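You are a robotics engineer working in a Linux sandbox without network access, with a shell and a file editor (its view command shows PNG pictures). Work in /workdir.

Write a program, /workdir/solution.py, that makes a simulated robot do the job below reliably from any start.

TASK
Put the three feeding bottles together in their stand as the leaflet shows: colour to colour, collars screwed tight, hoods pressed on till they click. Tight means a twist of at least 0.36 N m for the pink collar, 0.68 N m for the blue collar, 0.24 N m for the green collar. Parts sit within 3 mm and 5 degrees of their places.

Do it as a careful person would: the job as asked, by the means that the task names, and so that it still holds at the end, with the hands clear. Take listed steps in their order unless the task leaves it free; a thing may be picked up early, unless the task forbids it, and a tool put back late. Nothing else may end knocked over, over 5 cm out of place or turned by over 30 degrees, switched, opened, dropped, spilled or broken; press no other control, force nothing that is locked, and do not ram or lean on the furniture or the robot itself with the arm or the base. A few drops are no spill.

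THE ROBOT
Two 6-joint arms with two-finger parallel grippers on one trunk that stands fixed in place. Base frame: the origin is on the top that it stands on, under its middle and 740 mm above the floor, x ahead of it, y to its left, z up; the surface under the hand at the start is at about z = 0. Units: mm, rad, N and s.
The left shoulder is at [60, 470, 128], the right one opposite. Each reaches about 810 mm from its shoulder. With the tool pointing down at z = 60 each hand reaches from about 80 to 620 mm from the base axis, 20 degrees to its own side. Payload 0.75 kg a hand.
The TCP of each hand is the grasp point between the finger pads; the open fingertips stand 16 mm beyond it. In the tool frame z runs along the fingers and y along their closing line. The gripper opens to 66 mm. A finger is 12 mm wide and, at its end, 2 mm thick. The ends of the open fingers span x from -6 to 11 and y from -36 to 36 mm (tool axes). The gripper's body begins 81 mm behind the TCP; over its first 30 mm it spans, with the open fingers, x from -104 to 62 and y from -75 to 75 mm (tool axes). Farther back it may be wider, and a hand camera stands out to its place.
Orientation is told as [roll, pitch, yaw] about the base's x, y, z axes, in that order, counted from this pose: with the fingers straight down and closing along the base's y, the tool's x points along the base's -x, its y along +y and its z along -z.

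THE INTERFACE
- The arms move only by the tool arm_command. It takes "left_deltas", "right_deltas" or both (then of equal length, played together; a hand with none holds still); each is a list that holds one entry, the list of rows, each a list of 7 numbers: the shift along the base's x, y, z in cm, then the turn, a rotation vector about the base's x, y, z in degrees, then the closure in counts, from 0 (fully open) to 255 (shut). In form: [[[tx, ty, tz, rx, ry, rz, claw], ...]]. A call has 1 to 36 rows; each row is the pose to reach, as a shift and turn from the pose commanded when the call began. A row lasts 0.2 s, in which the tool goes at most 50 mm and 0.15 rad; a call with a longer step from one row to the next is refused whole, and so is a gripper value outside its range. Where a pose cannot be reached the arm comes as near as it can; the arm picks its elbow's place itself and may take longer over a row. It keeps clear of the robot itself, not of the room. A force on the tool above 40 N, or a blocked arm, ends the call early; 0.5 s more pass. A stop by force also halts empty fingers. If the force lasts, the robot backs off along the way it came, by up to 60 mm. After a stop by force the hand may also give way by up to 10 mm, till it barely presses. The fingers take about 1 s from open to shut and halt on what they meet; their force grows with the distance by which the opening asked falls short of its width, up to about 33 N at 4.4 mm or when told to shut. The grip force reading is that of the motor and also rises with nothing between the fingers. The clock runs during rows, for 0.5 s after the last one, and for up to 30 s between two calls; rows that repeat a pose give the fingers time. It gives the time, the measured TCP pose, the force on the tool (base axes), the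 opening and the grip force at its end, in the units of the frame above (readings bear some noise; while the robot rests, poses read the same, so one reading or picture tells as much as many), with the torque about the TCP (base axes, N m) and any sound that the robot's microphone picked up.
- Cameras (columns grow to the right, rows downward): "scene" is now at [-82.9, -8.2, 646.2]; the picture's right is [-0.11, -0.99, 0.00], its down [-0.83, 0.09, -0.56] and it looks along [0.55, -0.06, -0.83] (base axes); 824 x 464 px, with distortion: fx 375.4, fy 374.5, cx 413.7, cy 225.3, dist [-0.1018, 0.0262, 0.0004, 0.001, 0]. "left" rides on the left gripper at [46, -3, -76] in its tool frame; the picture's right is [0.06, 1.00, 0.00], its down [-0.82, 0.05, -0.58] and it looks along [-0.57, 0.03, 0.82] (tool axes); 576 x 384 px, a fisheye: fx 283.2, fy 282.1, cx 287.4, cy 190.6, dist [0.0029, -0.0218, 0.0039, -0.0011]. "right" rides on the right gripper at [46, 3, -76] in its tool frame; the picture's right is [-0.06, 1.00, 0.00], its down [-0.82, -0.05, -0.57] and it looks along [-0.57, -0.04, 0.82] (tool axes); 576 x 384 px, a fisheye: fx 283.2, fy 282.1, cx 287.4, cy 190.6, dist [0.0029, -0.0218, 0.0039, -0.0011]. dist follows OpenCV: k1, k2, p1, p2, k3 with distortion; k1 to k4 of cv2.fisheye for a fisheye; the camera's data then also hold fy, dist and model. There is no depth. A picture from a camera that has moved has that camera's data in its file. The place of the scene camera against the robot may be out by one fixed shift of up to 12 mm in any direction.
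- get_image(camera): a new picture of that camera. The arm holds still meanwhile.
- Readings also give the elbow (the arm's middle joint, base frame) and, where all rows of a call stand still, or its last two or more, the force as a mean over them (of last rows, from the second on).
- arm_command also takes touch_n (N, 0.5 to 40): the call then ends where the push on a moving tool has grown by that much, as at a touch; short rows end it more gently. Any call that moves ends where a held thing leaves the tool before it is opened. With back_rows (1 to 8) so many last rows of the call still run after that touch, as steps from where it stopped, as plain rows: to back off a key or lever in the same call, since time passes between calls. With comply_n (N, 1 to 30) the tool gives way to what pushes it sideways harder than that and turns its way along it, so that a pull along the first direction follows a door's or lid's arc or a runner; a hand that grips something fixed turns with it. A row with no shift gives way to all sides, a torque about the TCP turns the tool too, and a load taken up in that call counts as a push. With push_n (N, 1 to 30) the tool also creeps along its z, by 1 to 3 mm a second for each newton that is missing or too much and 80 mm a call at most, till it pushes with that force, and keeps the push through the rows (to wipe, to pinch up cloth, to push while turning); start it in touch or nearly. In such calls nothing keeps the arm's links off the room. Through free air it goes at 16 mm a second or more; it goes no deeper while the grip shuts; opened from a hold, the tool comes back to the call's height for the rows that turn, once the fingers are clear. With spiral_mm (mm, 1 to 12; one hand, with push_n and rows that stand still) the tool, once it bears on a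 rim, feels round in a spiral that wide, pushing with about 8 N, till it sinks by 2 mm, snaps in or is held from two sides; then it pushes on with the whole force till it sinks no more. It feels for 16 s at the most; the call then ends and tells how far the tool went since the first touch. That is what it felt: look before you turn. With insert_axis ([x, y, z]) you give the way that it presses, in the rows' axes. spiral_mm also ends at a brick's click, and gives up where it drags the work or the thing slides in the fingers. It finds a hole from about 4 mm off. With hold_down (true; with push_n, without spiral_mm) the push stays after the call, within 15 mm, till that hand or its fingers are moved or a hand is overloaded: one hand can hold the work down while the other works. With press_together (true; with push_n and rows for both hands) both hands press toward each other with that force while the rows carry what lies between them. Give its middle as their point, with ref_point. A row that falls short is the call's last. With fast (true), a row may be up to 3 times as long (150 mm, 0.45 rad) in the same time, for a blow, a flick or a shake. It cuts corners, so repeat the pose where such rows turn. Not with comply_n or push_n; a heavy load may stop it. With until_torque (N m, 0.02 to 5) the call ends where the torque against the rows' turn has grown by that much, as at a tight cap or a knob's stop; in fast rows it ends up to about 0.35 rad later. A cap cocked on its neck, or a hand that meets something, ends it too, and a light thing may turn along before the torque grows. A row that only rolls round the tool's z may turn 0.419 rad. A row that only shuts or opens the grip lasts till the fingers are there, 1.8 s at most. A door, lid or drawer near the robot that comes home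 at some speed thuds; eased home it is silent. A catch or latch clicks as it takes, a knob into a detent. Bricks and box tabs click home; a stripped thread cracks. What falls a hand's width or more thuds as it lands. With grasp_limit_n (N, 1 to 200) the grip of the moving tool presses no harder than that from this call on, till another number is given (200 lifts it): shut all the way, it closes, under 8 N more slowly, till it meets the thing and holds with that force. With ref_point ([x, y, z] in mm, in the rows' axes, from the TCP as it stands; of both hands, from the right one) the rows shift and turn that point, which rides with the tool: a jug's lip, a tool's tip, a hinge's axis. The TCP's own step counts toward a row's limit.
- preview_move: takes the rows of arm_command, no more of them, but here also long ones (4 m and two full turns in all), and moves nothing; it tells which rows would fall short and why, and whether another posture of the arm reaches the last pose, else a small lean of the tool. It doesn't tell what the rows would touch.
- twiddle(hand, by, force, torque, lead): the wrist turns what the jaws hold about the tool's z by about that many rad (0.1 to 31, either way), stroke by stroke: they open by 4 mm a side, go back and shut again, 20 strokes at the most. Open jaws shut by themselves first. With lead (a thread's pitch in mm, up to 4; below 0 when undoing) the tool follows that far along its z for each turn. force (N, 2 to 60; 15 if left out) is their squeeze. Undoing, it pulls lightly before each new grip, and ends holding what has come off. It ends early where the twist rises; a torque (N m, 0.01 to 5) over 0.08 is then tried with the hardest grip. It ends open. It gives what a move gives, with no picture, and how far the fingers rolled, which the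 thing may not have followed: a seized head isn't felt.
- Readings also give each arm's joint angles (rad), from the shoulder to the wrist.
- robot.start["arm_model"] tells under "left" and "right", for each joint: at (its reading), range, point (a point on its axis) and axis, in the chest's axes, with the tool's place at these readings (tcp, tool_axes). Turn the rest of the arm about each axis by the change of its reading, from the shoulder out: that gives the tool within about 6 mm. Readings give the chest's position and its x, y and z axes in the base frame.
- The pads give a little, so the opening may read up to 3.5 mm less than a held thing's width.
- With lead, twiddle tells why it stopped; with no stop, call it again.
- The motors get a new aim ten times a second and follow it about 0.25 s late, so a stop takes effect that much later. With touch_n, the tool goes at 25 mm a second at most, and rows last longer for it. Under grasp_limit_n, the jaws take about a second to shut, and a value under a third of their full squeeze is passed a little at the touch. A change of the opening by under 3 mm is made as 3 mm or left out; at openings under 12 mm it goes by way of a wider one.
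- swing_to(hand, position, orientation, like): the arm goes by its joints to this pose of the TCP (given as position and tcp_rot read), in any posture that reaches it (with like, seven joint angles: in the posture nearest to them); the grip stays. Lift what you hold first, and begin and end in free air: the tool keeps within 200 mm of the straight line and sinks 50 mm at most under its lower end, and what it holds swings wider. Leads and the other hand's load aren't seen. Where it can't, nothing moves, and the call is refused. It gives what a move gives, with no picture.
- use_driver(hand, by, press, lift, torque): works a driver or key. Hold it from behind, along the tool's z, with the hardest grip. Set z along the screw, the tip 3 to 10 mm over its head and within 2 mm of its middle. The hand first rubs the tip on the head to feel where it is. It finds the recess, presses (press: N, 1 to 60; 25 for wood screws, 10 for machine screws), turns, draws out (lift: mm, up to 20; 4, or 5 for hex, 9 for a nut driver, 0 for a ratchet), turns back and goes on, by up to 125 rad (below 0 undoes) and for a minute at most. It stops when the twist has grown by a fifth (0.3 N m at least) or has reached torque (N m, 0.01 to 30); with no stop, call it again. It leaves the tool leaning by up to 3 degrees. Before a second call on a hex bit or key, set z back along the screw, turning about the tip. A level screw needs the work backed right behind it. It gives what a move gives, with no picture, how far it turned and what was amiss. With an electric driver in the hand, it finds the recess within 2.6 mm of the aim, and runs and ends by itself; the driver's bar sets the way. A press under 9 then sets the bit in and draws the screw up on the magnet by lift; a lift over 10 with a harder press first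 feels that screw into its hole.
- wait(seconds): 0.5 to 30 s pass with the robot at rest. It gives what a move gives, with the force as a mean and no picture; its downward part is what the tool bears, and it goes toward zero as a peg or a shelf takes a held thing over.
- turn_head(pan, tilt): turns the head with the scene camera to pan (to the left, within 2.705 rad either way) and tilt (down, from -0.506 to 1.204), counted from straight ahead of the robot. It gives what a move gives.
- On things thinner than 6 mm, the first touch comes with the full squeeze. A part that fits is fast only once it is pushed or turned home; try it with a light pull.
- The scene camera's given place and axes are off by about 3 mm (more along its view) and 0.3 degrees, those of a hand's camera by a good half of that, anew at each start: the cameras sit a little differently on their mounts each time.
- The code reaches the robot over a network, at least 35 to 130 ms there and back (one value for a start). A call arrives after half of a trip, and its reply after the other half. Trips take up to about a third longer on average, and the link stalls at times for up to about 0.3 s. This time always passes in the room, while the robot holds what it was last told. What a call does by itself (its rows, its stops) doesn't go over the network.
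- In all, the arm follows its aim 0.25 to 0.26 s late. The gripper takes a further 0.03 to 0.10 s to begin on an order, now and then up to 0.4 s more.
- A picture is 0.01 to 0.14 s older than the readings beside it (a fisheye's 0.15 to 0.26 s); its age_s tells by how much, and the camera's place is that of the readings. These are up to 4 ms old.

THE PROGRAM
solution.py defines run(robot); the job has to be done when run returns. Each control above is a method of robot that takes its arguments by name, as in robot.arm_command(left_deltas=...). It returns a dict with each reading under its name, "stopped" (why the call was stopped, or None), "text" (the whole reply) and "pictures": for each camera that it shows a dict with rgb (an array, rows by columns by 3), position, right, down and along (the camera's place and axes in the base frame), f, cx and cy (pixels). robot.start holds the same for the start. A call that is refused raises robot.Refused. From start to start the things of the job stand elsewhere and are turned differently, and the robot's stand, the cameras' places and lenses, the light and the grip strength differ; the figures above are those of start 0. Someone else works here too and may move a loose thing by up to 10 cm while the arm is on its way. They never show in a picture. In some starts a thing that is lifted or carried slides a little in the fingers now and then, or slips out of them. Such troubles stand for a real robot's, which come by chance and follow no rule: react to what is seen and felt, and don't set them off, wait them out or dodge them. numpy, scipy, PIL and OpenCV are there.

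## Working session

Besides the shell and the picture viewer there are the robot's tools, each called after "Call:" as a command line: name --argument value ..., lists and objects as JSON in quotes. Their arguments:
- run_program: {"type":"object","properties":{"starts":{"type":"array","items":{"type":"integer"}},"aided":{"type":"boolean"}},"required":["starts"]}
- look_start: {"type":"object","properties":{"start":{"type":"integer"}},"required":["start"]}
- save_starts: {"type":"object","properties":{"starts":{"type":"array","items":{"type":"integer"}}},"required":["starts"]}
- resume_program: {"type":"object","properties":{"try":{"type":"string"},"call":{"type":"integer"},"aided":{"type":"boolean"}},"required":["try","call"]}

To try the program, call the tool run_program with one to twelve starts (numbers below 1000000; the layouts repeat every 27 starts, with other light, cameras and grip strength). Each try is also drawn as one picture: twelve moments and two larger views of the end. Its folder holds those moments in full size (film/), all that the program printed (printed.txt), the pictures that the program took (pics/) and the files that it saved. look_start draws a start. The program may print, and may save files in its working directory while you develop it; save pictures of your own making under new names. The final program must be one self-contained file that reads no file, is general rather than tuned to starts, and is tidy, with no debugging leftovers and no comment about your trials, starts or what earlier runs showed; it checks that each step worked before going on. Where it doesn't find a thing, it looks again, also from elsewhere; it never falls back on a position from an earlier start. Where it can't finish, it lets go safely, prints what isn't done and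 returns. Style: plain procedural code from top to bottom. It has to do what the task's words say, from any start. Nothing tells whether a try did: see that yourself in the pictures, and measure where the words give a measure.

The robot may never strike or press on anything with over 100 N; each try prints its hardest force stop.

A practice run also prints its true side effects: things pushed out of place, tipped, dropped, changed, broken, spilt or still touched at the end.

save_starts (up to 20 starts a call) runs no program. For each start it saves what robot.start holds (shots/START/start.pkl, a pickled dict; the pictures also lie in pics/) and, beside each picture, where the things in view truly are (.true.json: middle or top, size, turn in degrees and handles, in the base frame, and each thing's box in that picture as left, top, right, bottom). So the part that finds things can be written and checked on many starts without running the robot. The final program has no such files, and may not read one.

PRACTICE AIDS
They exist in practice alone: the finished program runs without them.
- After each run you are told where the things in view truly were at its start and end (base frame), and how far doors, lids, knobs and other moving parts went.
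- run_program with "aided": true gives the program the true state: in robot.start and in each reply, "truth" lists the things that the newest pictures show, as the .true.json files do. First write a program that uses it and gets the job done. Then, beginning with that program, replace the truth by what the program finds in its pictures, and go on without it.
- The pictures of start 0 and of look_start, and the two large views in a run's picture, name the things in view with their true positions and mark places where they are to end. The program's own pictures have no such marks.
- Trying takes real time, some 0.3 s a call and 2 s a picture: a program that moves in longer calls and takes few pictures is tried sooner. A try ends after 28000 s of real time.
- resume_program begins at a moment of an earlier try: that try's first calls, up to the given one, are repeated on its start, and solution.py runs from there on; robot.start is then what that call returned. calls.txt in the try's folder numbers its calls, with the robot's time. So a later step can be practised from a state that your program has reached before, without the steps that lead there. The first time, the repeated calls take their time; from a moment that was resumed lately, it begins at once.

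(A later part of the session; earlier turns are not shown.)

```bash
cd /workdir; ls; wc -l src/*.py; cat src/p1_geom.py
```

```text
__pycache__
cal.pkl
cal.py
calib.pkl
camlib.py
dev.py
errfit.py
exp.py
exp1.py
kin.py
last.sh
layouts.txt
lib.py
mkcal.py
pics
poses.pkl
prof.py
runs
shots
show.py
smoke.py
solution.py
src
st1.pkl
st2.pkl
st3.pkl
start0
study.py
t1.py
t10.py
t11.py
t12.py
t13.py
t2.py
t3.py
t4.py
t5.py
t6.py
t7.py
t8.py
t9.py
tp.py
tv.py
v
vis.py
why.py
  176 src/p1_geom.py
  164 src/p2_motion.py
  373 src/p3_see.py
  228 src/p4_find.py
  346 src/p5_plan.py
  473 src/p6_skills.py
  165 src/p7_job.py
 1925 total
"""Assembles three feeding bottles in their stand: bottles, teats, collars, hoods."""
from functools import lru_cache
from itertools import product

import cv2
import numpy as np
from scipy.sparse.csgraph import dijkstra
from scipy.spatial.transform import Rotation

cv2.setNumThreads(1)

# ---------------------------------------------------------------- geometry

UP = np.array([0.0, 0.0, 1.0])
LEVEL = np.eye(3)
FINGERS_DOWN = np.diag([-1.0, 1.0, -1.0])
HANDS = ("left", "right")
OTHER = {"left": "right", "right": "left"}


def unit(v):
    return v / (np.linalg.norm(v, axis=-1, keepdims=True) + 1e-12)


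def about(axis, angle):
    """Rotation matrices about a coordinate axis, for any array of angles."""
    m = np.zeros(np.shape(angle) + (3, 3))
    i, j = (axis + 1) % 3, (axis + 2) % 3
    m[..., axis, axis] = 1
    m[..., i, i] = m[..., j, j] = np.cos(angle)
    m[..., j, i] = np.sin(angle)
    m[..., i, j] = -np.sin(angle)
    return m


def turn(vector):
    return cv2.Rodrigues(np.asarray(vector, float))[0]


def turn_vector(matrix):
    return Rotation.from_matrix(matrix).as_rotvec()


def frame_of(axis):
    """The smallest rotation that takes the vertical to this axis."""
    if axis[2] < -0.9999:
        return np.diag([1.0, -1.0, -1.0])
    k = np.array([[0, 0, axis[0]], [0, 0, axis[1]], [-axis[0], -axis[1], 0]])
    return np.eye(3) + k + k @ k / (1 + axis[2])


def lean_of(axis):
    return np.degrees(np.arccos(np.clip(axis[2], -1, 1)))


def tool_axes(heading, tilt):
    """Tool axes with the fingers leaning by tilt from straight down toward a heading (degrees)."""
    return about(2, np.radians(heading)) @ about(1, -np.radians(tilt)) @ FINGERS_DOWN


def combinations(*values):
    return [v.ravel() for v in np.meshgrid(*values, indexing="ij")]


# ---------------------------------------------------------------- the arms

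UPPER_ARM, ELBOW_OFFSET, FOREARM, WRIST_TO_TCP = 305.85, 0.19596, 300.0, 199.8
JOINT_LOW = np.array([-2.6, -1.5, 0.5, -2.6, 0.22, -2.75])
JOINT_HIGH = np.array([2.6, 1.18, 2.8, 2.6, 2.08, 2.75])


def arm_model(hand, error=np.zeros(18)):
    """An arm with errors of its joints (0:6), its foot (6:12) and its camera mount (12:18)."""
    side = 1.0 if hand == "left" else -1.0
    return {"sense": -side, "offset": error[:6], "foot": turn(error[9:12]),
            "shoulder": np.array([60.0, 470.0 * side, 128.0]) + error[6:9],
            "camera_shift": error[12:15], "camera_turn": turn(error[15:18])}


AS_READ = {hand: arm_model(hand) for hand in HANDS}
ARM = dict(AS_READ)


def forward(arm, joints):
    """TCP, tool axes, elbow and wrist for any array of joint readings."""
    q = np.moveaxis(joints + arm["offset"], -1, 0)
    waist = arm["foot"] @ about(2, arm["sense"] * q[0])
    elbow = arm["shoulder"] + (waist @ about(1, q[1] + ELBOW_OFFSET))[..., 2] * UPPER_ARM
    fore = waist @ about(1, q[1] + q[2])
    wrist = elbow + fore[..., 2] * FOREARM
    axes = fore @ about(2, arm["sense"] * q[3]) @ about(1, q[4]) @ about(2, arm["sense"] * q[5])
    return wrist + axes[..., 2] * WRIST_TO_TCP, axes, elbow, wrist


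def inverse(arm, tcp, axes):
    """Joint readings for any array of poses; out of reach, the arm is stretched toward them."""
    w = (tcp - axes[..., 2] * WRIST_TO_TCP - arm["shoulder"]) @ arm["foot"]
    d = np.clip(np.linalg.norm(w, axis=-1), 50, UPPER_ARM + FOREARM - 0.01)
    waist = np.arctan2(w[..., 1], w[..., 0])
    slope = np.arctan2(np.hypot(w[..., 0], w[..., 1]), w[..., 2])
    upper = slope - np.arccos((UPPER_ARM ** 2 + d * d - FOREARM ** 2) / (2 * UPPER_ARM * d))
    fore = slope + np.arccos((FOREARM ** 2 + d * d - UPPER_ARM ** 2) / (2 * FOREARM * d))
    m = np.swapaxes(arm["foot"] @ about(2, waist) @ about(1, fore), -1, -2) @ axes
    q = [arm["sense"] * waist, upper - ELBOW_OFFSET, fore - upper + ELBOW_OFFSET,
         arm["sense"] * np.arctan2(m[..., 1, 2], m[..., 0, 2]),
         np.arccos(np.clip(m[..., 2, 2], -1, 1)),
         arm["sense"] * np.arctan2(m[..., 2, 1], -m[..., 2, 0])]
    return np.stack(q, -1) - arm["offset"]


def joint_room(joints):
    """How far the nearest joint is from the end of the range that is used (rad)."""
    return np.minimum(joints - JOINT_LOW, JOINT_HIGH - joints).min(-1)


def jacobian(arm, joints):
    tcp, axes, elbow, wrist = forward(arm, joints)
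    pivots = np.array([arm["shoulder"]] * 2 + [elbow] + [wrist] * 3)
    steps = forward(arm, joints + 1e-5 * np.eye(6))[1] @ axes.T
    spins = np.stack([steps[:, 2, 1], steps[:, 0, 2], steps[:, 1, 0]], 1) / 1e-5
    return np.vstack([np.cross(spins, tcp - pivots).T, spins.T])


# ---------------------------------------------------------------- room to move

# Balls (x, y, z, radius) that cover the hand in tool axes; a finger's y counts from its pad.
FINGER_BALLS = np.array([
    [3.5, 0.5, 12, 4.5], [3, 2, 3, 6.5], [3, 4, -8, 8.5], [-3, 7, -21, 8.5], [10, 7, -21, 8.5],
    [-6, 11, -36, 11], [14, 11, -36, 11], [-7, 14, -53, 13], [16, 14, -53, 13], [3, 14, -68, 17]])
BODY_BALLS = np.array([
    [0, -56, -95, 23], [0, -28, -95, 23], [0, 0, -95, 23], [0, 28, -95, 23], [0, 56, -95, 23],
    [47, 0, -85, 17], [-82, 0, -105, 32], [-42, 0, -118, 24], [0, 0, -130, 36],
    [0, 0, -167, 40], [0, 0, -200, 36]])
FOREARM_BALLS = np.array([[0.87, 32], [0.73, 34], [0.59, 32], [0.45, 30], [0.31, 34], [0.17, 44], [0, 52]])
UPPER_ARM_BALLS = np.array([[295, 38], [260, 27], [230, 26], [200, 26], [170, 26], [135, 28], [40, 60]])
ON_FINGERS = 2 * len(FINGER_BALLS)


def arm_balls(hand, joints, opening, load=np.zeros((0, 4))):
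    """Centres and radii of the balls that cover the fingers, the hand, the links and a load."""
    arm = ARM[hand]
    finger = FINGER_BALLS + [0, opening / 2, 0, 0]
    local = np.vstack([finger, finger * [1, -1, 1, 1], load, BODY_BALLS])
    tcp, axes, elbow, wrist = forward(arm, joints)
    elbow, wrist = elbow[..., None, :], wrist[..., None, :]
    q = np.moveaxis(joints + arm["offset"], -1, 0)
    bar = (arm["foot"] @ about(2, arm["sense"] * q[0]) @ about(1, q[1]))[..., None, :, 2]
    centres = [tcp[..., None, :] + local[:, :3] @ np.swapaxes(axes, -1, -2),
               elbow + FOREARM_BALLS[:, :1] * (wrist - elbow),
               arm["shoulder"] + UPPER_ARM_BALLS[:, :1] * bar]
    radii = [local[:, 3], FOREARM_BALLS[:, 1], UPPER_ARM_BALLS[:, 1]]
    return np.concatenate(centres, -2), np.concatenate(radii)


def cylinder_distances(points, cylinders):
    """Distance from each point to the nearest of some cylinders: rows of centre, axis, radius, half length."""
    flat = points.reshape(-1, 3).astype(np.float32).T
    square, least = np.sum(flat ** 2, 0), np.full(flat.shape[1], 1e6, np.float32)
    for row in cylinders.astype(np.float32):
        centre, axis = row[:3], row[3:6]
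        along = axis @ flat - axis @ centre
        out = np.sqrt(np.maximum(square - (2 * centre) @ flat + centre @ centre - along ** 2, 0)) - row[6]
        least = np.minimum(least, np.maximum(out, 0) ** 2 + np.maximum(np.abs(along) - row[7], 0) ** 2)
    return np.sqrt(least).reshape(points.shape[:-1])


def box_distances(points, box):
    centre, axes, half = box
    d = np.abs((points - centre) @ axes) - half
    return np.linalg.norm(np.maximum(d, 0), axis=-1) + np.minimum(d.max(-1), 0)


def ball_gaps(centres, radii, others, other_radii):
    """The least gap between each set of balls and one other set."""
    square = np.sum(centres ** 2, -1)[..., None] - 2 * centres @ others.T + np.sum(others ** 2, 1)
    return (np.sqrt(np.maximum(square, 0)) - radii[:, None] - other_radii).min((-1, -2))
```

```bash
cd /workdir; cat src/p2_motion.py; cat src/p3_see.py
```

```text
# ---------------------------------------------------------------- moving the arms

STIFFNESS = np.array([43, 265, 227, 10.5, 37, 10.4]) * 1000     # N mm per rad
READING = {}    # the newest readings
COMMAND = {}    # per hand: the joints last commanded
CLAW = {}       # per hand: the closure last commanded
SLIDING = {}    # per hand: the way each joint last moved
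TRIM = {}       # per hand: the fine correction in force
SOUNDS = []     # what the microphone has picked up


def read_pose(hand):
    axes = Rotation.from_euler("xyz", READING[hand + "_tcp_rot"]).as_matrix() @ FINGERS_DOWN
    return np.array(READING[hand + "_position"], float), axes


def joints_at(hand, tcp, axes):
    """The joint readings, sharpened by a pose read with them."""
    q = np.delete(np.array(READING[hand + "_joint angles"], float), 2)
    p, r = forward(AS_READ[hand], q)[:2]
    weight = np.array([0.01, 0.01, 0.01, 1, 1, 1])
    j = jacobian(AS_READ[hand], q) * weight[:, None]
    miss = np.concatenate([tcp - p, turn_vector(axes @ r.T)]) * weight
    return q + np.linalg.solve(j.T @ j + np.eye(6), j.T @ miss)


def joints_now(hand):
    return joints_at(hand, *read_pose(hand))


def pose_now(hand):
    return forward(ARM[hand], joints_now(hand))[:2]


def opening_now(hand):
    return READING[hand + "_width"]


def claw_for(opening):
    return float(np.clip((66 - opening) / 0.26, 0, 255))


def joint_lag(hand, joints):
    """By how much the soft joints sag, and half the band within which friction holds them."""
    tcp, _, _, wrist = forward(AS_READ[hand], joints)
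    reach = np.linalg.norm(((tcp + wrist) / 2 - AS_READ[hand]["shoulder"])[..., :2], axis=-1)
    load = ((reach - 100) / 520)[..., None]
    sag = np.array([0, -0.002, -0.0097, 0, -0.0016, 0]) + load * [0, -0.022, 0, 0, 0, 0]
    return sag, np.array([0.0054, 0, 0.008, 0.0036, 0.0024, 0.0063]) + load * [0, 0.0145, 0, 0, 0, 0]


def with_lead(hand, path, force=None):
    """Joint commands under which the arm follows a path, and presses with a force if given."""
    sag, band = joint_lag(hand, path)
    commands, last = path + sag + TRIM[hand], joints_now(hand)
    for i, q in enumerate(path):
        moves = np.abs(q - last) > 0.0015
        SLIDING[hand] = np.where(moves, np.sign(q - last), SLIDING[hand])
        last = np.where(moves, q, last)
        commands[i] += SLIDING[hand] * band[i]
        if force is not None:
            commands[i] += np.broadcast_to(force, (len(path), 3))[i] @ jacobian(ARM[hand], q)[:3] / STIFFNESS
    return commands


def step_sizes(hand, path, shift, swing):
    """The steps of a joint path, in units of the given shift (mm) or swing (rad) of the tool."""
    tcp, axes = forward(AS_READ[hand], path)[:2]
    cosine = (np.sum(axes[1:] * axes[:-1], (1, 2)) - 1) / 2
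    return np.max([np.linalg.norm(np.diff(tcp, axis=0), axis=1) / shift,
                   np.arccos(np.clip(cosine, -1, 1)) / swing,
                   np.abs(np.diff(path, axis=0)).max(1) / (1.6 * swing)], 0)


def resample(rows, places):
    return np.stack([np.interp(places, np.arange(len(rows)), c) for c in rows.T], 1)


def paced(hand, corners, shift=42, swing=0.13):
    """Rows along a joint path, at most this shift and swing apart and gentle at both ends."""
    fine = resample(np.array(corners), np.linspace(0, len(corners) - 1, 12 * len(corners) - 11))
    gone = np.concatenate([[0], np.cumsum(step_sizes(hand, fine, shift, swing) + 1e-9)])
    n = int(gone[-1] + 2.3)
    pace = np.minimum(1, np.minimum(0.5 * np.arange(1, n + 1), 0.36 * np.arange(n, 0, -1)))
    return resample(fine, np.interp(np.cumsum(pace) / pace.sum() * gone[-1], gone, np.arange(len(fine))))


def drive(robot, commands, rest=1, claws=None, **options):
    """Plays joint commands on one hand or both; gives the reason if they were stopped."""
    n = max(len(c) for c in commands.values()) + rest
    paths = {h: resample(np.vstack([COMMAND[h], c]), np.arange(n + 1)) for h, c in commands.items()}
    parts = np.max([step_sizes(h, p, 47, 0.142) for h, p in paths.items()], 0).astype(int) + 1
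    places = np.concatenate([i + np.arange(1, k + 1) / k for i, k in enumerate(parts)])
    for chunk in np.array_split(places, (len(places) + 35) // 36):
        rows = {}
        for hand, path in paths.items():
            tcp, axes = forward(AS_READ[hand], np.vstack([COMMAND[hand], resample(path, chunk)]))[:2]
            claw = [CLAW[hand] if claws is None else claws[min(int(np.ceil(c)), len(claws)) - 1] for c in chunk]
            rows[hand + "_deltas"] = [np.column_stack([
                (tcp[1:] - tcp[0]) / 10, np.degrees(turn_vector(axes[1:] @ axes[0].T)), claw]).tolist()]
            COMMAND[hand], CLAW[hand] = resample(path, chunk[-1:])[0], claw[-1]
        reply = robot.arm_command(**rows, **options)
        READING.update(reply)
        SOUNDS.append(str(reply.get("heard") or ""))
        if READING["stopped"]:
            for hand in paths:
                COMMAND[hand] = joints_now(hand)
            return READING["stopped"]
    return None


def line_to(hand, tcp, axes, step=8):
    """The joints along a straight line from the hand's pose to the given one."""
    p, r = pose_now(hand)
    swing = turn_vector(axes @ r.T)
    n = int(max(np.linalg.norm(tcp - p) / step, np.linalg.norm(swing) / 0.05)) + 1
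    t = np.arange(n + 1)[:, None] / n
    return inverse(ARM[hand], p + t * (tcp - p), Rotation.from_rotvec(t * swing).as_matrix() @ r)


def glide(robot, hand, tcp, axes, step=16, rest=0, push=0):
    """Moves the hand straight to a pose, and presses down there if a push is given."""
    path = paced(hand, line_to(hand, tcp, axes), step)
    force = np.zeros((len(path) + 1, 3))
    force[-1] = -push * UP
    return drive(robot, {hand: with_lead(hand, np.vstack([path, path[-1]]), force)}, rest)


def settle(robot, hand, point, target, within=0.7, tries=3):
    """Brings a point that rides with the tool to a target, mainly by the light wrist joints."""
    for attempt in range(tries + 1):
        q = joints_now(hand)
        tcp, axes = forward(ARM[hand], q)[:2]
        miss = target - tcp - axes @ point
        if attempt == tries or (np.linalg.norm(miss[:2]) < within and abs(miss[2]) < 2 * within):
            return miss
        j = jacobian(ARM[hand], q)
        j = j[:3] + np.cross(j[3:].T, axes @ point).T
        freedom = np.array([0.5 if np.linalg.norm(miss[:2]) > 3 else 0, 0, 0.6, 1, 1, 0])
        j = j * freedom
        change = freedom * (j.T @ np.linalg.solve(j @ j.T + 400 * np.eye(3), np.clip(miss, -8, 8)))
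        change *= np.abs(change) > 0.001
        way = np.where(change != 0, np.sign(change), SLIDING[hand])
        command = COMMAND[hand] + change + 0.85 * (way - SLIDING[hand]) * joint_lag(hand, q)[1]
        SLIDING[hand] = way
        TRIM[hand] = TRIM[hand] + change
        drive(robot, {hand: command[None]})


def set_grip(robot, hand, claw, limit=200):
    CLAW[hand] = claw
    return drive(robot, {hand: COMMAND[hand][None]}, grasp_limit_n=limit)


def wake(robot):
    """Gives both arms a known command, a little above where they are."""
    READING.update(robot.start)
    for hand in HANDS:
        tcp = read_pose(hand)[0] + 10 * UP
        READING.update(robot.swing_to(hand=hand, position=tcp.tolist(), orientation=[0, 0, 0]))
        COMMAND[hand] = inverse(AS_READ[hand], tcp, FINGERS_DOWN)
        CLAW[hand], SLIDING[hand], TRIM[hand] = 0, np.zeros(6), np.zeros(6)


# ---------------------------------------------------------------- shapes

COLOURS = ("pink", "blue", "green")
MAT_TOP, PLATE_TOP = 8.0, 18.0

# Cross-sections: radius and height above the foot, anticlockwise.
PROFILES = {kind: np.array(points, float) for kind, points in {
    "ring": [(28, 0), (32, 0), (32.1, 22), (28, 22)],
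    "bottle": [(0, 0), (26.5, 0), (26.8, 8), (25.6, 42), (27, 77), (27, 94), (20.3, 107), (20.3, 125), (0, 125)],
    "teat": [(0, 0), (14, 0), (17, 4), (17, 6), (20, 6), (20.2, 9), (14.6, 9), (14.6, 21.3), (12.2, 27),
             (7.9, 31), (5.2, 33.3), (5.6, 40), (4.7, 44), (2.4, 46), (0, 46)],
    "collar": [(22, 0), (27.3, 0), (27.5, 16), (24, 16), (23.7, 22.7), (15.7, 23), (15.7, 17), (22, 17)],
    "hood": [(0, 0), (26.8, 0), (27, 27.5), (20.2, 46), (12.5, 48.5), (0, 48.5)]}.items()}
HEIGHT = {kind: p[:, 1].max() for kind, p in PROFILES.items()}
RADIUS = {kind: p[:, 0].max() for kind, p in PROFILES.items()}
BAND = (77.0, 94.0)     # the only coloured stretch of a bottle

THINGS = []     # each: kind, colour, foot, axis, and the ring that it is seated over, if any
ROOM = {}       # the mat, the leaflet and the cloth


def middle_of(thing):
    return thing["foot"] + thing["axis"] * HEIGHT[thing["kind"]] / 2


def name_of(thing):
    return thing["colour"] + " " + thing["kind"]


def lowest_point(kind, axis):
    """Height of the lowest point of a thing above its foot."""
    radius, height = PROFILES[kind].T
    return np.min(height * axis[2] - radius * np.hypot(axis[0], axis[1]))


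def hull_points(thing):
    angles = np.arange(12) * np.pi / 6
    local = np.concatenate([np.column_stack([r * np.cos(angles), r * np.sin(angles), np.full(12, z)])
                            for r, z in PROFILES[thing["kind"]] if r > 0])
    return local @ frame_of(thing["axis"]).T + thing["foot"]


@lru_cache(None)
def section_image(kind):
    image = np.zeros((600, 160), np.uint8)
    cv2.fillPoly(image, [np.round((PROFILES[kind] + [0, 2]) * 4).astype(np.int32)], 1)
    return cv2.erode(image, np.ones((3, 3), np.uint8)).astype(bool)


def inside(kind, points):
    radius = np.minimum(np.hypot(points[..., 0], points[..., 1]) * 4 + 0.5, 159).astype(int)
    return section_image(kind)[np.clip((points[..., 2] + 2) * 4 + 0.5, 0, 599).astype(int), radius]


@lru_cache(None)
def outline(kind, elevation_step, distance_step):
    """The outline seen from an eye in the thing's xz plane: points, outward normals, which are coloured."""
    distance, elevation = np.exp(distance_step / 12), np.radians(3 * elevation_step)
    eye = distance * np.array([np.cos(elevation), 0, np.sin(elevation)]) + UP * HEIGHT[kind] / 2
    step = np.clip(distance / 130, 1.5, 4)
    corners = PROFILES[kind]
    sides = np.roll(corners, -1, 0) - corners
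    normals = unit(sides[:, ::-1] * [1, -1])
    pieces = []
    for i, (r, z) in enumerate(corners):
        angle = np.linspace(0, 2 * np.pi, int(2 * np.pi * r / step), endpoint=False)
        ring = np.column_stack([np.cos(angle), np.sin(angle), 0 * angle])
        before, after = (n[0] * (ring @ eye - r) + n[1] * (eye[2] - z) > 0 for n in normals[[i - 1, i]])
        band_edge = kind == "bottle" and z in BAND
        if band_edge:
            ring, out = ring[ring @ eye - r > 0.2 * distance], np.array([0, z - np.mean(BAND)])
        else:
            ring, out = ring[(before != after) & (sides[i - 1] @ normals[i] > 0)], normals[i - 1] + normals[i]
        pieces.append((ring * r + z * UP, np.cross(UP, ring), ring * out[0] + out[1] * UP, band_edge))
        graze = (r * normals[i, 0] - normals[i, 1] * (eye[2] - z)) / (normals[i, 0] * eye[0] + 1e-9)
        if normals[i, 0] > 0.05 and abs(graze) < 1:
            count = max(1, int(np.linalg.norm(sides[i]) / step))
            for way in (1, -1):
                u = np.array([graze, way * np.sqrt(1 - graze ** 2), 0])
                run = np.tile(u * sides[i, 0] + sides[i, 1] * UP, (count, 1))
                points = u * r + z * UP + (np.arange(count)[:, None] + 0.5) / count * run
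                pieces.append((points, run, 0 * run + u * normals[i, 0] + normals[i, 1] * UP, z == BAND[0]))
    points, runs, outs = (np.concatenate([p[k] for p in pieces]) for k in range(3))
    coloured = np.concatenate([np.full(len(p[0]), p[3] or kind != "bottle") for p in pieces])
    across = unit(np.cross(eye - points, runs))
    across *= np.sign(np.sum(across * outs, 1))[:, None]
    depths = np.concatenate([np.arange(1, 70, 1.5), -np.arange(1, 70, 1.5)])[:, None]
    hidden = inside(kind, (points + 0.3 * unit(outs))[:, None] + unit(eye - points)[:, None] * depths).any(1)
    keep = ~hidden | (coloured & (kind == "bottle"))
    return points[keep], across[keep], coloured[keep]


# ---------------------------------------------------------------- cameras

MOUNT = {}      # per hand: its camera's place and axes in the tool frame, as told
GAINS = {}      # per camera: the white balance
ERRORS = np.zeros(42)
ERRORS_OF = {"left": slice(0, 18), "right": slice(18, 36), "scene": slice(36, 42)}
ARM_SPREAD = np.concatenate([np.radians([1, 1, 1, 3, 2, 4]), [3, 3, 2], [0.009] * 3, [1.5] * 3, [0.003] * 3])
ERROR_SPREAD = np.concatenate([ARM_SPREAD, ARM_SPREAD, [6] * 3, [0.006] * 3])


def told_pose(picture):
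    u, _, v = np.linalg.svd(np.array([picture["right"], picture["down"], picture["along"]], float).T)
    return np.array(picture["position"], float), u @ v


def hand_camera(hand, arm, joints):
    tcp, axes = forward(arm, joints)[:2]
    return tcp + axes @ (MOUNT[hand][0] + arm["camera_shift"]), axes @ arm["camera_turn"] @ MOUNT[hand][1]


def camera_pose(view, errors):
    """Where a picture was truly taken from, given the errors of arms and cameras."""
    camera = view["camera"]
    error = errors[ERRORS_OF[camera]]
    if camera == "scene":
        return view["told"][0] + error[:3], turn(error[3:]) @ view["told"][1]
    return hand_camera(camera, arm_model(camera, error), view["joints"])


def project(view, points):
    x, y, z = np.moveaxis((points - view["place"]) @ view["axes"], -1, 0)
    k = view["dist"]
    if view["fisheye"]:
        r = np.hypot(x, y) + 1e-9
        angle = np.arctan2(r, z)
        a = np.minimum(angle, 1.5) ** 2
        gain = angle * (1 + a * (k[0] + a * (k[1] + a * (k[2] + a * k[3])))) / r
        flat = [x * gain, y * gain]
    else:
        x, y = x / np.maximum(z, 1), y / np.maximum(z, 1)
        a = np.minimum(x * x + y * y, 4)
        gain = 1 + a * (k[0] + a * (k[1] + a * k[4]))
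        flat = [x * gain + 2 * k[2] * x * y + k[3] * (a + 2 * x * x),
                y * gain + k[2] * (a + 2 * y * y) + 2 * k[3] * x * y]
    return np.stack(flat, -1) * view["focal"] + view["centre"]


def point_at(view, pixel, height):
    """Where the ray through a pixel comes down to a height; None if it doesn't."""
    aim = pixel
    for _ in range(8):
        flat = (aim - view["centre"]) / view["focal"]
        r = np.linalg.norm(flat) + 1e-9
        ray = view["axes"] @ np.append(flat, r / np.tan(r) if view["fisheye"] else 1)
        aim = aim + pixel - project(view, view["place"] + 100 * ray)
    if ray[2] > -0.15 or view["place"][2] < height:
        return None
    return view["place"] + ray * (height - view["place"][2]) / ray[2]


def sample(image, pixels):
    flat = pixels.reshape(-1, pixels.shape[-2], 2).astype(np.float32)
    values = cv2.remap(image, flat[..., 0], flat[..., 1], cv2.INTER_LINEAR, borderMode=cv2.BORDER_REPLICATE)
    return values.reshape(pixels.shape[:-1] + image.shape[2:]).astype(np.float32)


def colour_share(view, rgb, colour):
    """How surely these values are of a colour, from 0 to 1."""
    r, g, b = np.moveaxis(rgb * GAINS[view["camera"]], -1, 0)
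    top = np.maximum(np.maximum(r, g), b) + 25
    tests = {"pink": lambda: [(r - g, 0.08, 0.22), (b - g, -0.04, 0.03)],
             "green": lambda: [(g - np.maximum(r, b), 0.04, 0.2)],
             "blue": lambda: [(b - r, 0.22, 0.42), (b - g, 0.02, 0.08)],
             "latex": lambda: [(g - b, -0.02, 0.14), (r - g, -0.06, -0.01), (r - g, 0.3, 0.2)],
             "orange": lambda: [(r - g, 0.06, 0.12), (g - b, 0.12, 0.2)]}[colour]()
    lit = np.clip((top - 40) / 25, 0, 1)
    return lit * np.prod([np.clip((v / top - none) / (full - none), 0, 1) for v, none, full in tests], 0)


def take_view(robot, camera):
    """A new picture, with the pixels marked that the arms leave free."""
    picture = robot.get_image(camera=camera)["pictures"][camera]
    view = {"camera": camera, "rgb": cv2.GaussianBlur(np.ascontiguousarray(picture["rgb"]), (0, 0), 0.7),
            "told": told_pose(picture), "fisheye": picture["model"] == "fisheye", "dist": picture["dist"],
            "focal": np.array([picture["f"], picture["fy"]]), "centre": np.array([picture["cx"], picture["cy"]])}
    if camera in HANDS:
        axes = view["told"][1] @ MOUNT[camera][1].T
        view["joints"] = joints_at(camera, view["told"][0] - axes @ MOUNT[camera][0], axes)
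    view["place"], view["axes"] = camera_pose(view, ERRORS)
    covered = np.zeros(view["rgb"].shape[:2], np.uint8)
    for hand in HANDS:
        centres, radii = arm_balls(hand, joints_now(hand), opening_now(hand))
        if hand == camera:
            centres, radii = centres[:ON_FINGERS], radii[:ON_FINGERS]
        sizes = 1.25 * view["focal"][0] * (radii + 2) / np.linalg.norm(centres - view["place"], axis=1) + 8
        for pixel, size in zip(np.clip(project(view, centres), -5000, 5000), sizes):
            cv2.circle(covered, (int(pixel[0]), int(pixel[1])), int(size), 1, -1)
    if view["fisheye"]:
        rows, columns = np.indices(covered.shape)
        covered |= np.hypot(columns - view["centre"][0], rows - view["centre"][1]) > 230
    view["free"] = cv2.dilate(covered & (view["rgb"].max(2) < 48), np.ones((7, 7), np.uint8)) == 0
    view["free"][:3], view["free"][-3:], view["free"][:, :3], view["free"][:, -3:] = False, False, False, False
    return view


# ---------------------------------------------------------------- fitting shapes to pictures

# Edges are sought mainly in the hue, which shading and shadows leave alone.
CONTRAST = np.array([[0.1, 1, 0.58], [0.1, -1, 0.58], [0.1, 0, -1.16]], np.float32)


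def seen_outline(view, thing):
    """The part of a thing's outline that a picture can show, and how much of the whole that is."""
    frame = frame_of(thing["axis"])
    eye = (view["place"] - middle_of(thing)) @ frame
    distance = max(np.linalg.norm(eye), 45)
    frame = frame @ about(2, np.arctan2(eye[1], eye[0]))
    points, across, coloured = outline(
        thing["kind"], round(np.degrees(np.arcsin(eye[2] / distance)) / 3), round(12 * np.log(distance)))
    points, across = points @ frame.T @ thing.get("squash", LEVEL) + thing["foot"], across @ frame.T
    pixels, beside = project(view, np.stack([points, points + 0.1 * across]))
    spots = np.clip(np.round(pixels), 0, np.array(view["free"].shape[::-1]) - 1).astype(int)
    keep = view["free"][spots[:, 1], spots[:, 0]]
    others = [t for t in THINGS if t is not thing] if keep.any() else []
    if others:
        rays, sight = unit(view["place"] - points), unit(view["place"] - middle_of(thing))
        offsets = np.array([middle_of(t) for t in others]) - middle_of(thing)
        depths = offsets @ sight
        misses = np.linalg.norm(offsets - depths[:, None] * sight, axis=1)
        for other, depth, miss in zip(others, depths, misses):
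            half, alike = 20 + HEIGHT[other["kind"]] / 2, other["colour"] == thing["colour"]
            if miss < half + 20 + HEIGHT[thing["kind"]] / 2 and depth < distance and (alike or depth > -2 * half):
                steps = np.sum((middle_of(other) - points) * rays, 1)[:, None] + np.arange(-half, half, 2.5)
                local = (points[:, None] + steps[..., None] * rays[:, None] - other["foot"]) @ frame_of(other["axis"])
                keep &= ~(inside(other["kind"], local) & ((steps > 1) | (alike and other["kind"] != "bottle"))).any(1)
    return {"points": points[keep], "across": across[keep], "coloured": coloured[keep], "pixels": pixels[keep],
            "normals": unit(beside - pixels)[keep], "scale": 10 * np.linalg.norm(beside - pixels, axis=1)[keep],
            "share": np.sum(keep & coloured) / max(coloured.sum(), 25)}


def find_edges(view, thing, line, reach):
    """For each outline point: how far outward the picture's edge lies (px), and how clear it is."""
    reach = np.clip(reach * np.median(line["scale"]), 1.8, 22)
    t = np.arange(-reach - 2.5, reach + 2.6, 0.5)
    rgb = sample(view["rgb"], line["pixels"][:, None] + t[:, None] * line["normals"][:, None])
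    share = np.maximum(colour_share(view, rgb, thing["colour"]), np.clip((rgb.min(2) - 215) / 50, 0, 0.45))
    change = (rgb[:, 5:-3] - rgb[:, 3:-5]) @ CONTRAST
    change[~line["coloured"], :, 0] *= 4
    slope = np.linalg.norm(change, axis=2)
    drop = np.where(line["coloured"][:, None], np.clip(share[:, :-8] - share[:, 8:], 0, 1), 0.35)
    t = t[4:-4]
    peak = (slope[:, 1:-1] >= slope[:, :-2]) & (slope[:, 1:-1] > slope[:, 2:])
    merit = peak * (drop * np.sqrt(np.minimum(slope, 30)) * np.exp(-0.5 * (t / reach) ** 2))[:, 1:-1]
    i, j = np.arange(len(slope)), merit.argmax(1) + 1
    a, b, c = slope[i, j - 1], slope[i, j], slope[i, j + 1]
    clarity = drop[i, j] * np.minimum(b / 6, 1) * (merit.max(1) > 0)
    offsets = t[j] + 0.25 * (a - c) / np.minimum(a - 2 * b + c, -1e-6)
    return np.where(clarity > 0.15, offsets, 0), np.where(clarity > 0.15, np.minimum(1.5 * clarity, 1), 0)


def support(things, views):
    """Which share of the things' visible outline the pictures bear out, and how many outlines' worth they show."""
    scores, weights = [0.0], [1e-9]
    for view in views:
        for thing in things:
            line = seen_outline(view, thing)
            if line["share"] > 0.12:
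                offsets, clarity = find_edges(view, thing, line, 2)
                found = (clarity > 0) & (np.abs(offsets) < 0.7 + 0.7 * line["scale"])
                glass = ~line["coloured"]
                score = found[~glass].mean()
                scores.append(score * (0.7 + 0.4 * found[glass].mean()) if glass.any() else score)
                weights.append(line["share"] * np.clip(np.median(line["scale"]), 0.3, 1))
    return np.average(scores, weights=weights), sum(weights)


def best_shift(view, things, reach):
    """The shift in the picture (px) that lays the things' outlines best on their colours, and how well."""
    steps = np.linspace(-reach, reach, 2 * min(int(reach / 1.5), 24) + 1)
    shifts = np.column_stack(combinations(steps, steps))[:, None]
    total, count = np.zeros(len(shifts)), 0
    for thing in things:
        line = seen_outline(view, thing)
        chosen = np.flatnonzero(line["coloured"])[::max(1, line["coloured"].sum() // 40)]
        if len(chosen) > 8:
            if thing["colour"] not in view:
                view[thing["colour"]] = (255 * colour_share(view, view["rgb"], thing["colour"])).astype(np.uint8)
            pixels, off = line["pixels"][chosen] + shifts, line["normals"][chosen] * (1.5 + reach / 24)
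            total += (sample(view[thing["colour"]], pixels - off) - sample(view[thing["colour"]], pixels + off)).sum(1)
            count += 255 * len(chosen)
    best = np.argmax(total * np.exp(-0.15 * np.sum(shifts[:, 0] ** 2, 1) / reach ** 2))
    return shifts[best, 0], total[best] / max(count, 1)


def move_things(things, shift, rotation=np.eye(3), pivot=np.zeros(3)):
    for thing in things:
        thing["foot"] = pivot + rotation @ (thing["foot"] - pivot) + shift
        thing["axis"] = rotation @ thing["axis"]


def slide_to_colours(view, things, reach):
    """Slides things level, by up to reach (mm), to where a picture shows their colours."""
    middle = np.mean([t["foot"] + t["axis"] * colour_height(t["kind"]) for t in things], 0)
    shift, merit = best_shift(view, things, reach * view["focal"][0] / np.linalg.norm(middle - view["place"]))
    point = point_at(view, project(view, middle) + shift, middle[2])
    if point is None:
        return 0.0
    move_things(things, point - middle)
    return merit


def colour_height(kind):
    return np.mean(BAND) if kind == "bottle" else 0.45 * HEIGHT[kind]


def camera_slopes(view):
    """How the world seems to shift and turn in a picture with each of the errors."""
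    if "slopes" not in view:
        view["slopes"] = np.zeros((6, len(ERRORS)))
        place, axes = camera_pose(view, ERRORS)
        for i in range(len(ERRORS))[ERRORS_OF[view["camera"]]]:
            p, r = camera_pose(view, ERRORS + 1e-5 * (np.arange(len(ERRORS)) == i))
            spin = (r @ axes.T)[[2, 0, 1], [1, 2, 0]]
            view["slopes"][:, i] = -np.concatenate([p - place + np.cross(place, spin), spin]) / 1e-5
    return view["slopes"]


def robust_step(rows, misses, weights, tolerance, spread, so_far):
    """A least-squares step that heeds the prior spread and discounts misses beyond the tolerance."""
    step = np.zeros(len(spread))
    for slack in (3, 1.5, 1, 1):
        weighted = rows.T * (weights / (1 + ((misses - rows @ step) / (slack * tolerance)) ** 2))
        step = np.linalg.solve(weighted @ rows + np.diag(spread ** -2.0), weighted @ misses - so_far / spread ** 2)
    return step


def correct_cameras(step, views):
    ERRORS[:] += step
    for hand in HANDS:
        ARM[hand] = arm_model(hand, ERRORS[ERRORS_OF[hand]].copy())
    for view in views:
        view["place"], view["axes"] = camera_pose(view, ERRORS)


def adjust(bodies, views, reaches, calibrate=False):
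    """Fits rigid bodies, and if asked the arms' errors, to the edges in the pictures.

    A body is its things, the spread of its shift (mm) and turn (degrees), and the axes of that spread.
    """
    spread = np.concatenate([np.array(body[1]) * np.repeat([1, np.pi / 180], 3) for body in bodies])
    so_far = np.zeros(len(spread))
    if calibrate:
        spread, so_far = np.append(spread, ERROR_SPREAD), np.append(so_far, ERRORS)
    for reach in reaches:
        terms = []
        pivots = [np.mean([t["foot"] + t["axis"] * min(colour_height(t["kind"]), 40) for t in b[0]], 0) for b in bodies]
        for i, (things, _, axes) in enumerate(bodies):
            for view, thing in product(views, things):
                line = seen_outline(view, thing)
                if line["share"] < 0.1:
                    continue
                offsets, clarity = find_edges(view, thing, line, reach)
                if clarity[line["coloured"]].mean() < 0.2:
                    continue
                push = line["across"] * line["scale"][:, None]
                rows = np.zeros((len(push), len(spread)))
                rows[:, 6 * i:6 * i + 6] = np.hstack([push @ axes, np.cross(line["points"] - pivots[i], push) @ axes])
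                if calibrate:
                    rows[:, -len(ERRORS):] = np.hstack([push, np.cross(line["points"], push)]) @ camera_slopes(view)
                noise = 0.35 + 0.2 * line["scale"]
                terms.append((rows, offsets, clarity ** 2 / noise ** 2 * min(1, 20 / len(push)), noise * (0.7 + reach / 3)))
        if not terms:
            return
        step = robust_step(*map(np.concatenate, zip(*terms)), spread, so_far)
        so_far += step
        for i, (things, _, axes) in enumerate(bodies):
            move_things(things, axes @ step[6 * i:6 * i + 3], turn(axes @ step[6 * i + 3:6 * i + 6]), pivots[i])
        if calibrate:
            correct_cameras(step[-len(ERRORS):], views)
```

```bash
cd /workdir; cat src/p4_find.py
```

```text
# ---------------------------------------------------------------- finding things

TABLE = np.array([[230, -660], [720, 660]])     # where things are looked for
GRID = np.stack(np.meshgrid(np.arange(-30, 720, 3.0), np.arange(-660, 660, 3.0), indexing="ij"), -1)


def top_view(view, height):
    """The picture laid out on GRID at a height."""
    return sample(view["rgb"], project(view, np.dstack([GRID, np.full(GRID.shape[:2], height)])))


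def find_rectangle(image, typical, half, seen_to):
    """Centre and axes of a bright rectangle in a top view, from its typical pixels and its edge up to some x."""
    slopes = np.array(np.gradient(cv2.GaussianBlur(image, (0, 0), 1)))
    slopes /= np.linalg.norm(slopes, axis=0) + 0.015
    filling = cv2.blur(typical.astype(np.float32), tuple(int(h / 1.5) for h in half[::-1]), borderType=cv2.BORDER_CONSTANT)
    size = int(np.hypot(*half) / 3) + 4
    spots = np.stack(np.meshgrid(*[3.0 * np.arange(-size, size + 1)] * 2, indexing="ij"), -1)
    found = []
    for yaw in np.radians(np.arange(-18, 18.1, 1.2)):
        local = spots @ about(2, yaw)[:2, :2]
        filled = np.clip(0.5 - np.max(np.abs(local) - half, -1) / 6, 0, 1).astype(np.float32)
        merit = sum(cv2.filter2D(a, -1, b * (local[..., 0] < seen_to)) for a, b in zip(slopes, np.gradient(filled)))
        merit *= filling ** 3
        found.append((merit.max(), yaw, np.unravel_index(merit.argmax(), merit.shape)))
    _, yaw, spot = max(found)
    return np.append(GRID[spot], 0), about(2, yaw)


def on_mat(point):
    """How far inside the mat's edge a point lies."""
    centre, axes, half = ROOM["mat"]
    return np.min(half[:2] - np.abs((point - centre) @ axes)[..., :2], -1)


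def floor_at(point):
    return MAT_TOP if on_mat(point) > 0 else 0.0


def find_room(view):
    """Finds the mat, the leaflet on its dark base and the cloth in the scene picture."""
    rgb = top_view(view, MAT_TOP) + 15
    blueness = np.log(rgb[..., 2] / rgb[..., 0])
    half = np.array([150.0, 350.0, MAT_TOP])
    ROOM["mat"] = (*find_rectangle(blueness, blueness > np.percentile(blueness, 76), half[:2], 200), half)
    grey = top_view(view, 2).mean(2) + 15
    dark = (grey < 0.55 * np.median(grey)) & (np.abs(GRID[..., 1]) < 350)
    centre, axes = find_rectangle(-np.log(grey), dark, np.array([96.0, 210.0]), 70)
    ROOM["leaflet"] = (centre + axes @ [18.5, 0, 133], axes @ about(1, np.radians(-30)), np.array([4, 212, 155]))
    ROOM["easel"] = (centre + axes @ [-40, 0, 110], axes, np.array([56, 212, 110]))
    orange = colour_share(view, top_view(view, 45), "orange") > 0.5
    count, labels, stats, _ = cv2.connectedComponentsWithStats(cv2.morphologyEx(
        orange.astype(np.uint8), cv2.MORPH_OPEN, np.ones((5, 5), np.uint8)))
    spots = [GRID[labels == i].mean(0) for i in range(1, count) if stats[i, 4] > 1000]
    ROOM["cloth"] = [[*spot, h / 2, 0, 0, 1, r, h / 2] for spot in spots for r, h in ((105, 30), (85, 75), (62, 112))]


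def balance_white(views):
    """Sets each camera's gains so that the mat has the same colour in all of them."""
    centre, axes, half = ROOM["mat"]
    points = centre + (np.stack(combinations(np.linspace(-1, 1, 12), np.linspace(-1, 1, 24), [1.2]), 1) * half * 0.8) @ axes.T
    for camera in {view["camera"] for view in views}:
        values = []
        for view in (v for v in views if v["camera"] == camera):
            pixels = project(view, points)
            values.append(sample(view["rgb"], pixels)[np.all(np.abs(pixels - view["centre"]) < view["centre"], 1)])
        values = np.concatenate(values)
        values = values[(values.min(1) > 60) & (values.max(1) < 245)]
        if len(values) > 30:
            GAINS[camera] = (np.array([0.9, 1, 1.1]) / np.median(values / values[:, 1:2], 0)).astype(np.float32)


def missing():
    """Kind and colour of all that isn't known at present."""
    wanted = [(kind, colour) for kind in ("ring", "bottle", "collar", "hood") for colour in COLOURS]
    wanted += [("teat", "latex")] * 3
    for thing in THINGS:
        wanted.remove((thing["kind"], thing["colour"]))
    return wanted


def blank_sheet(mask, view, centre, axes, half):
    """Clears the pixels that show a flat sheet, which spans the y and z of its axes."""
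    steps = np.linspace(-1, 1, 9)
    pixels = project(view, centre + (np.column_stack(combinations([0], steps, steps)) * half) @ axes.T).reshape(9, 9, 2)
    for i, j in product(range(8), range(8)):
        cell = pixels[i:i + 2, j:j + 2].reshape(4, 2)
        if np.ptp(cell, axis=0).max() < 250:
            cv2.fillConvexPoly(mask, cv2.convexHull(cell.astype(np.int32)), 0)


def loose_blobs(view, colour):
    """Size (mm2) and centre pixel of each patch of a colour over the table that no known thing explains."""
    mask = ((colour_share(view, view["rgb"], colour) > 0.65) & view["free"]).astype(np.uint8)
    blank_sheet(mask, view, *ROOM["leaflet"])
    if colour == "latex":
        blank_sheet(mask, view, np.array([TABLE[1, 0] + 130, 0, 0]), about(1, np.pi / 2), np.array([0, 900, 150]))
    for thing in THINGS:
        if thing["colour"] == colour and (middle_of(thing) - view["place"]) @ view["axes"][:, 2] > 0:
            hull = cv2.convexHull(np.round(project(view, hull_points(thing))).astype(np.int32))
            cv2.fillConvexPoly(mask, hull, 0)
            cv2.polylines(mask, [hull], True, 0, 6)
    _, _, stats, pixels = cv2.connectedComponentsWithStats(mask)
    blobs = []
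    for area, pixel in zip(stats[1:, 4], pixels[1:]):
        point = point_at(view, pixel, 45) if area > 25 else None
        if point is not None and np.all((point[:2] > TABLE[0] - 40) & (point[:2] < TABLE[1] + 70)):
            size = area * (np.linalg.norm(point - view["place"]) / view["focal"][0]) ** 2
            if 200 < size < 12000:
                blobs.append((size, pixel))
    return blobs


def postures(kind, fallen):
    """The axes with which a thing may stand or lie."""
    rise = {"bottle": 0.0, "teat": -0.2, "collar": 0.0, "hood": 0.0}.get(kind)
    if kind == "ring" or not (fallen or kind == "bottle"):
        return [UP]
    return [UP] + [-UP] * fallen + [unit(np.array([np.cos(a), np.sin(a), rise])) for a in np.arange(12) * np.pi / 6]


def views_of(thing, views, count=6):
    """The pictures that show a thing best."""
    merit = [seen_outline(v, thing)["share"] / np.linalg.norm(middle_of(thing) - v["place"]) for v in views]
    return [views[i] for i in np.argsort(merit)[::-1][:count] if merit[i] > 0]


def free_body(thing):
    return [thing], [8, 8, 3, 1, 1, 1] if thing["kind"] == "ring" else [8, 8, 4, 10, 10, 10], LEVEL


def clashes(thing):
    """Whether a supposed thing would be where a known one is, or off the table."""
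    middle = middle_of(thing)
    rest = thing["foot"][2] + lowest_point(thing["kind"], thing["axis"]) - (10 if thing["kind"] == "ring" else 0)
    return (np.any(middle[:2] < TABLE[0]) or np.any(middle[:2] > TABLE[1]) or not -9 < rest < 24
            or any(np.linalg.norm(middle - middle_of(t)) < 28 for t in THINGS if t is not thing))


def explain_blob(view, pixel, colour, views, fallen):
    """The missing thing, in the pose, that fits a patch of colour best; with its support."""
    guesses = []
    for kind in sorted({kind for kind, c in missing() if c == colour}):
        for axis in postures(kind, fallen):
            foot_height = (PLATE_TOP if kind == "ring" else 6) - lowest_point(kind, axis)
            point = point_at(view, pixel, foot_height + axis[2] * colour_height(kind))
            if point is not None:
                guess = {"kind": kind, "colour": colour, "axis": axis, "foot": point - axis * colour_height(kind),
                         "ring": None, "unsure": fallen and kind != "ring"}
                guesses.append((slide_to_colours(view, [guess], 24), guess))
    best = 0.0, None
    for merit, guess in sorted(guesses, key=lambda g: -g[0])[:8 if fallen else 5]:
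        near = views_of(guess, views, 5) if merit > 0.15 else []
        if not near:
            continue
        adjust([free_body(guess)], near, (7, 4, 3, 2))
        rivals = [guess]
        if guess["kind"] == "bottle" and lean_of(guess["axis"]) > 45:
            rivals.append(dict(guess, foot=guess["foot"] + guess["axis"] * sum(BAND), axis=-guess["axis"]))
        for rival in rivals:
            score, seen = support([rival], near)
            score *= min(1, 0.55 + seen)
            if score > best[0] and not clashes(rival):
                best = score, rival
    return best


def search(views, fallen=False):
    """Adds to THINGS whatever of the missing things these pictures show."""
    for colour in COLOURS + ("latex",):
        tried = []
        for enough in (0.72, 0.6, 0.5):
            for view in views:
                fresh = True
                while fresh and any(c == colour for _, c in missing()):
                    fresh = False
                    for _, pixel in sorted(loose_blobs(view, colour), key=lambda b: -b[0]):
                        known = [t for t in tried if t[0] is view and np.linalg.norm(t[1] - pixel) < 3]
                        score, thing = known[0][2] if known else explain_blob(view, pixel, colour, views, fallen)
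                        tried.append((view, pixel, (score, thing)))
                        if score > enough and (thing["kind"], colour) in missing() and not clashes(thing):
                            THINGS.append(thing)
                            fresh = True
                            break


def rest_body(thing):
    """A thing as a body for fitting; one that stands flat is put straight and kept so."""
    flat = lean_of(thing["axis"]) < 4 and abs(on_mat(thing["foot"])) > 6
    if thing["kind"] == "ring" or (flat and abs(thing["foot"][2] - floor_at(thing["foot"])) < 6):
        height = PLATE_TOP if thing["kind"] == "ring" else floor_at(thing["foot"])
        thing["foot"] = np.append(middle_of(thing)[:2], height)
        thing["axis"] = UP
        return [thing], [8, 8, 0.4, 0.4, 0.4, 0.4], LEVEL
    return [thing], [8, 8, 3, 6, 6, 6], LEVEL


def aim_cameras(views):
    """A first estimate of the arms' errors, from where the hands' pictures show the things' colours."""
    for reach in (45, 14):
        rows, misses = [], []
        for view, thing in product(views, THINGS):
            point = thing["foot"] + thing["axis"] * colour_height(thing["kind"])
            if view["fisheye"] and np.linalg.norm(point - view["place"]) < 520 and seen_outline(view, thing)["share"] > 0.6:
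                shift, merit = best_shift(view, [thing], reach)
                if merit > 0.3:
                    push = (project(view, point + 0.1 * np.eye(3)) - project(view, point)).T / 0.1
                    rows.append(np.hstack([push, np.cross(point, push)]) @ camera_slopes(view))
                    misses.append(shift)
        if rows:
            correct_cameras(robust_step(np.vstack(rows), np.concatenate(misses), 1 / 60, reach / 5, ERROR_SPREAD, ERRORS), views)


def calibrate(views):
    """Finds all things, and with them the errors of the arms and cameras; views[0] is the scene's."""
    GAINS.update({camera: np.ones(3, np.float32) for camera in ERRORS_OF})
    find_room(views[0])
    balance_white(views)
    search(views[:1])
    aim_cameras(views)
    adjust([free_body(t) for t in THINGS], views, (7, 5, 3), calibrate=True)
    THINGS[:] = [t for t in THINGS if support([t], views_of(t, views))[0] > 0.6]
    search(views)
    adjust([free_body(t) for t in THINGS], views, (3, 2), calibrate=True)
    find_room(views[0])
    adjust([rest_body(t) for t in THINGS], views, (3, 2, 2), calibrate=True)
```

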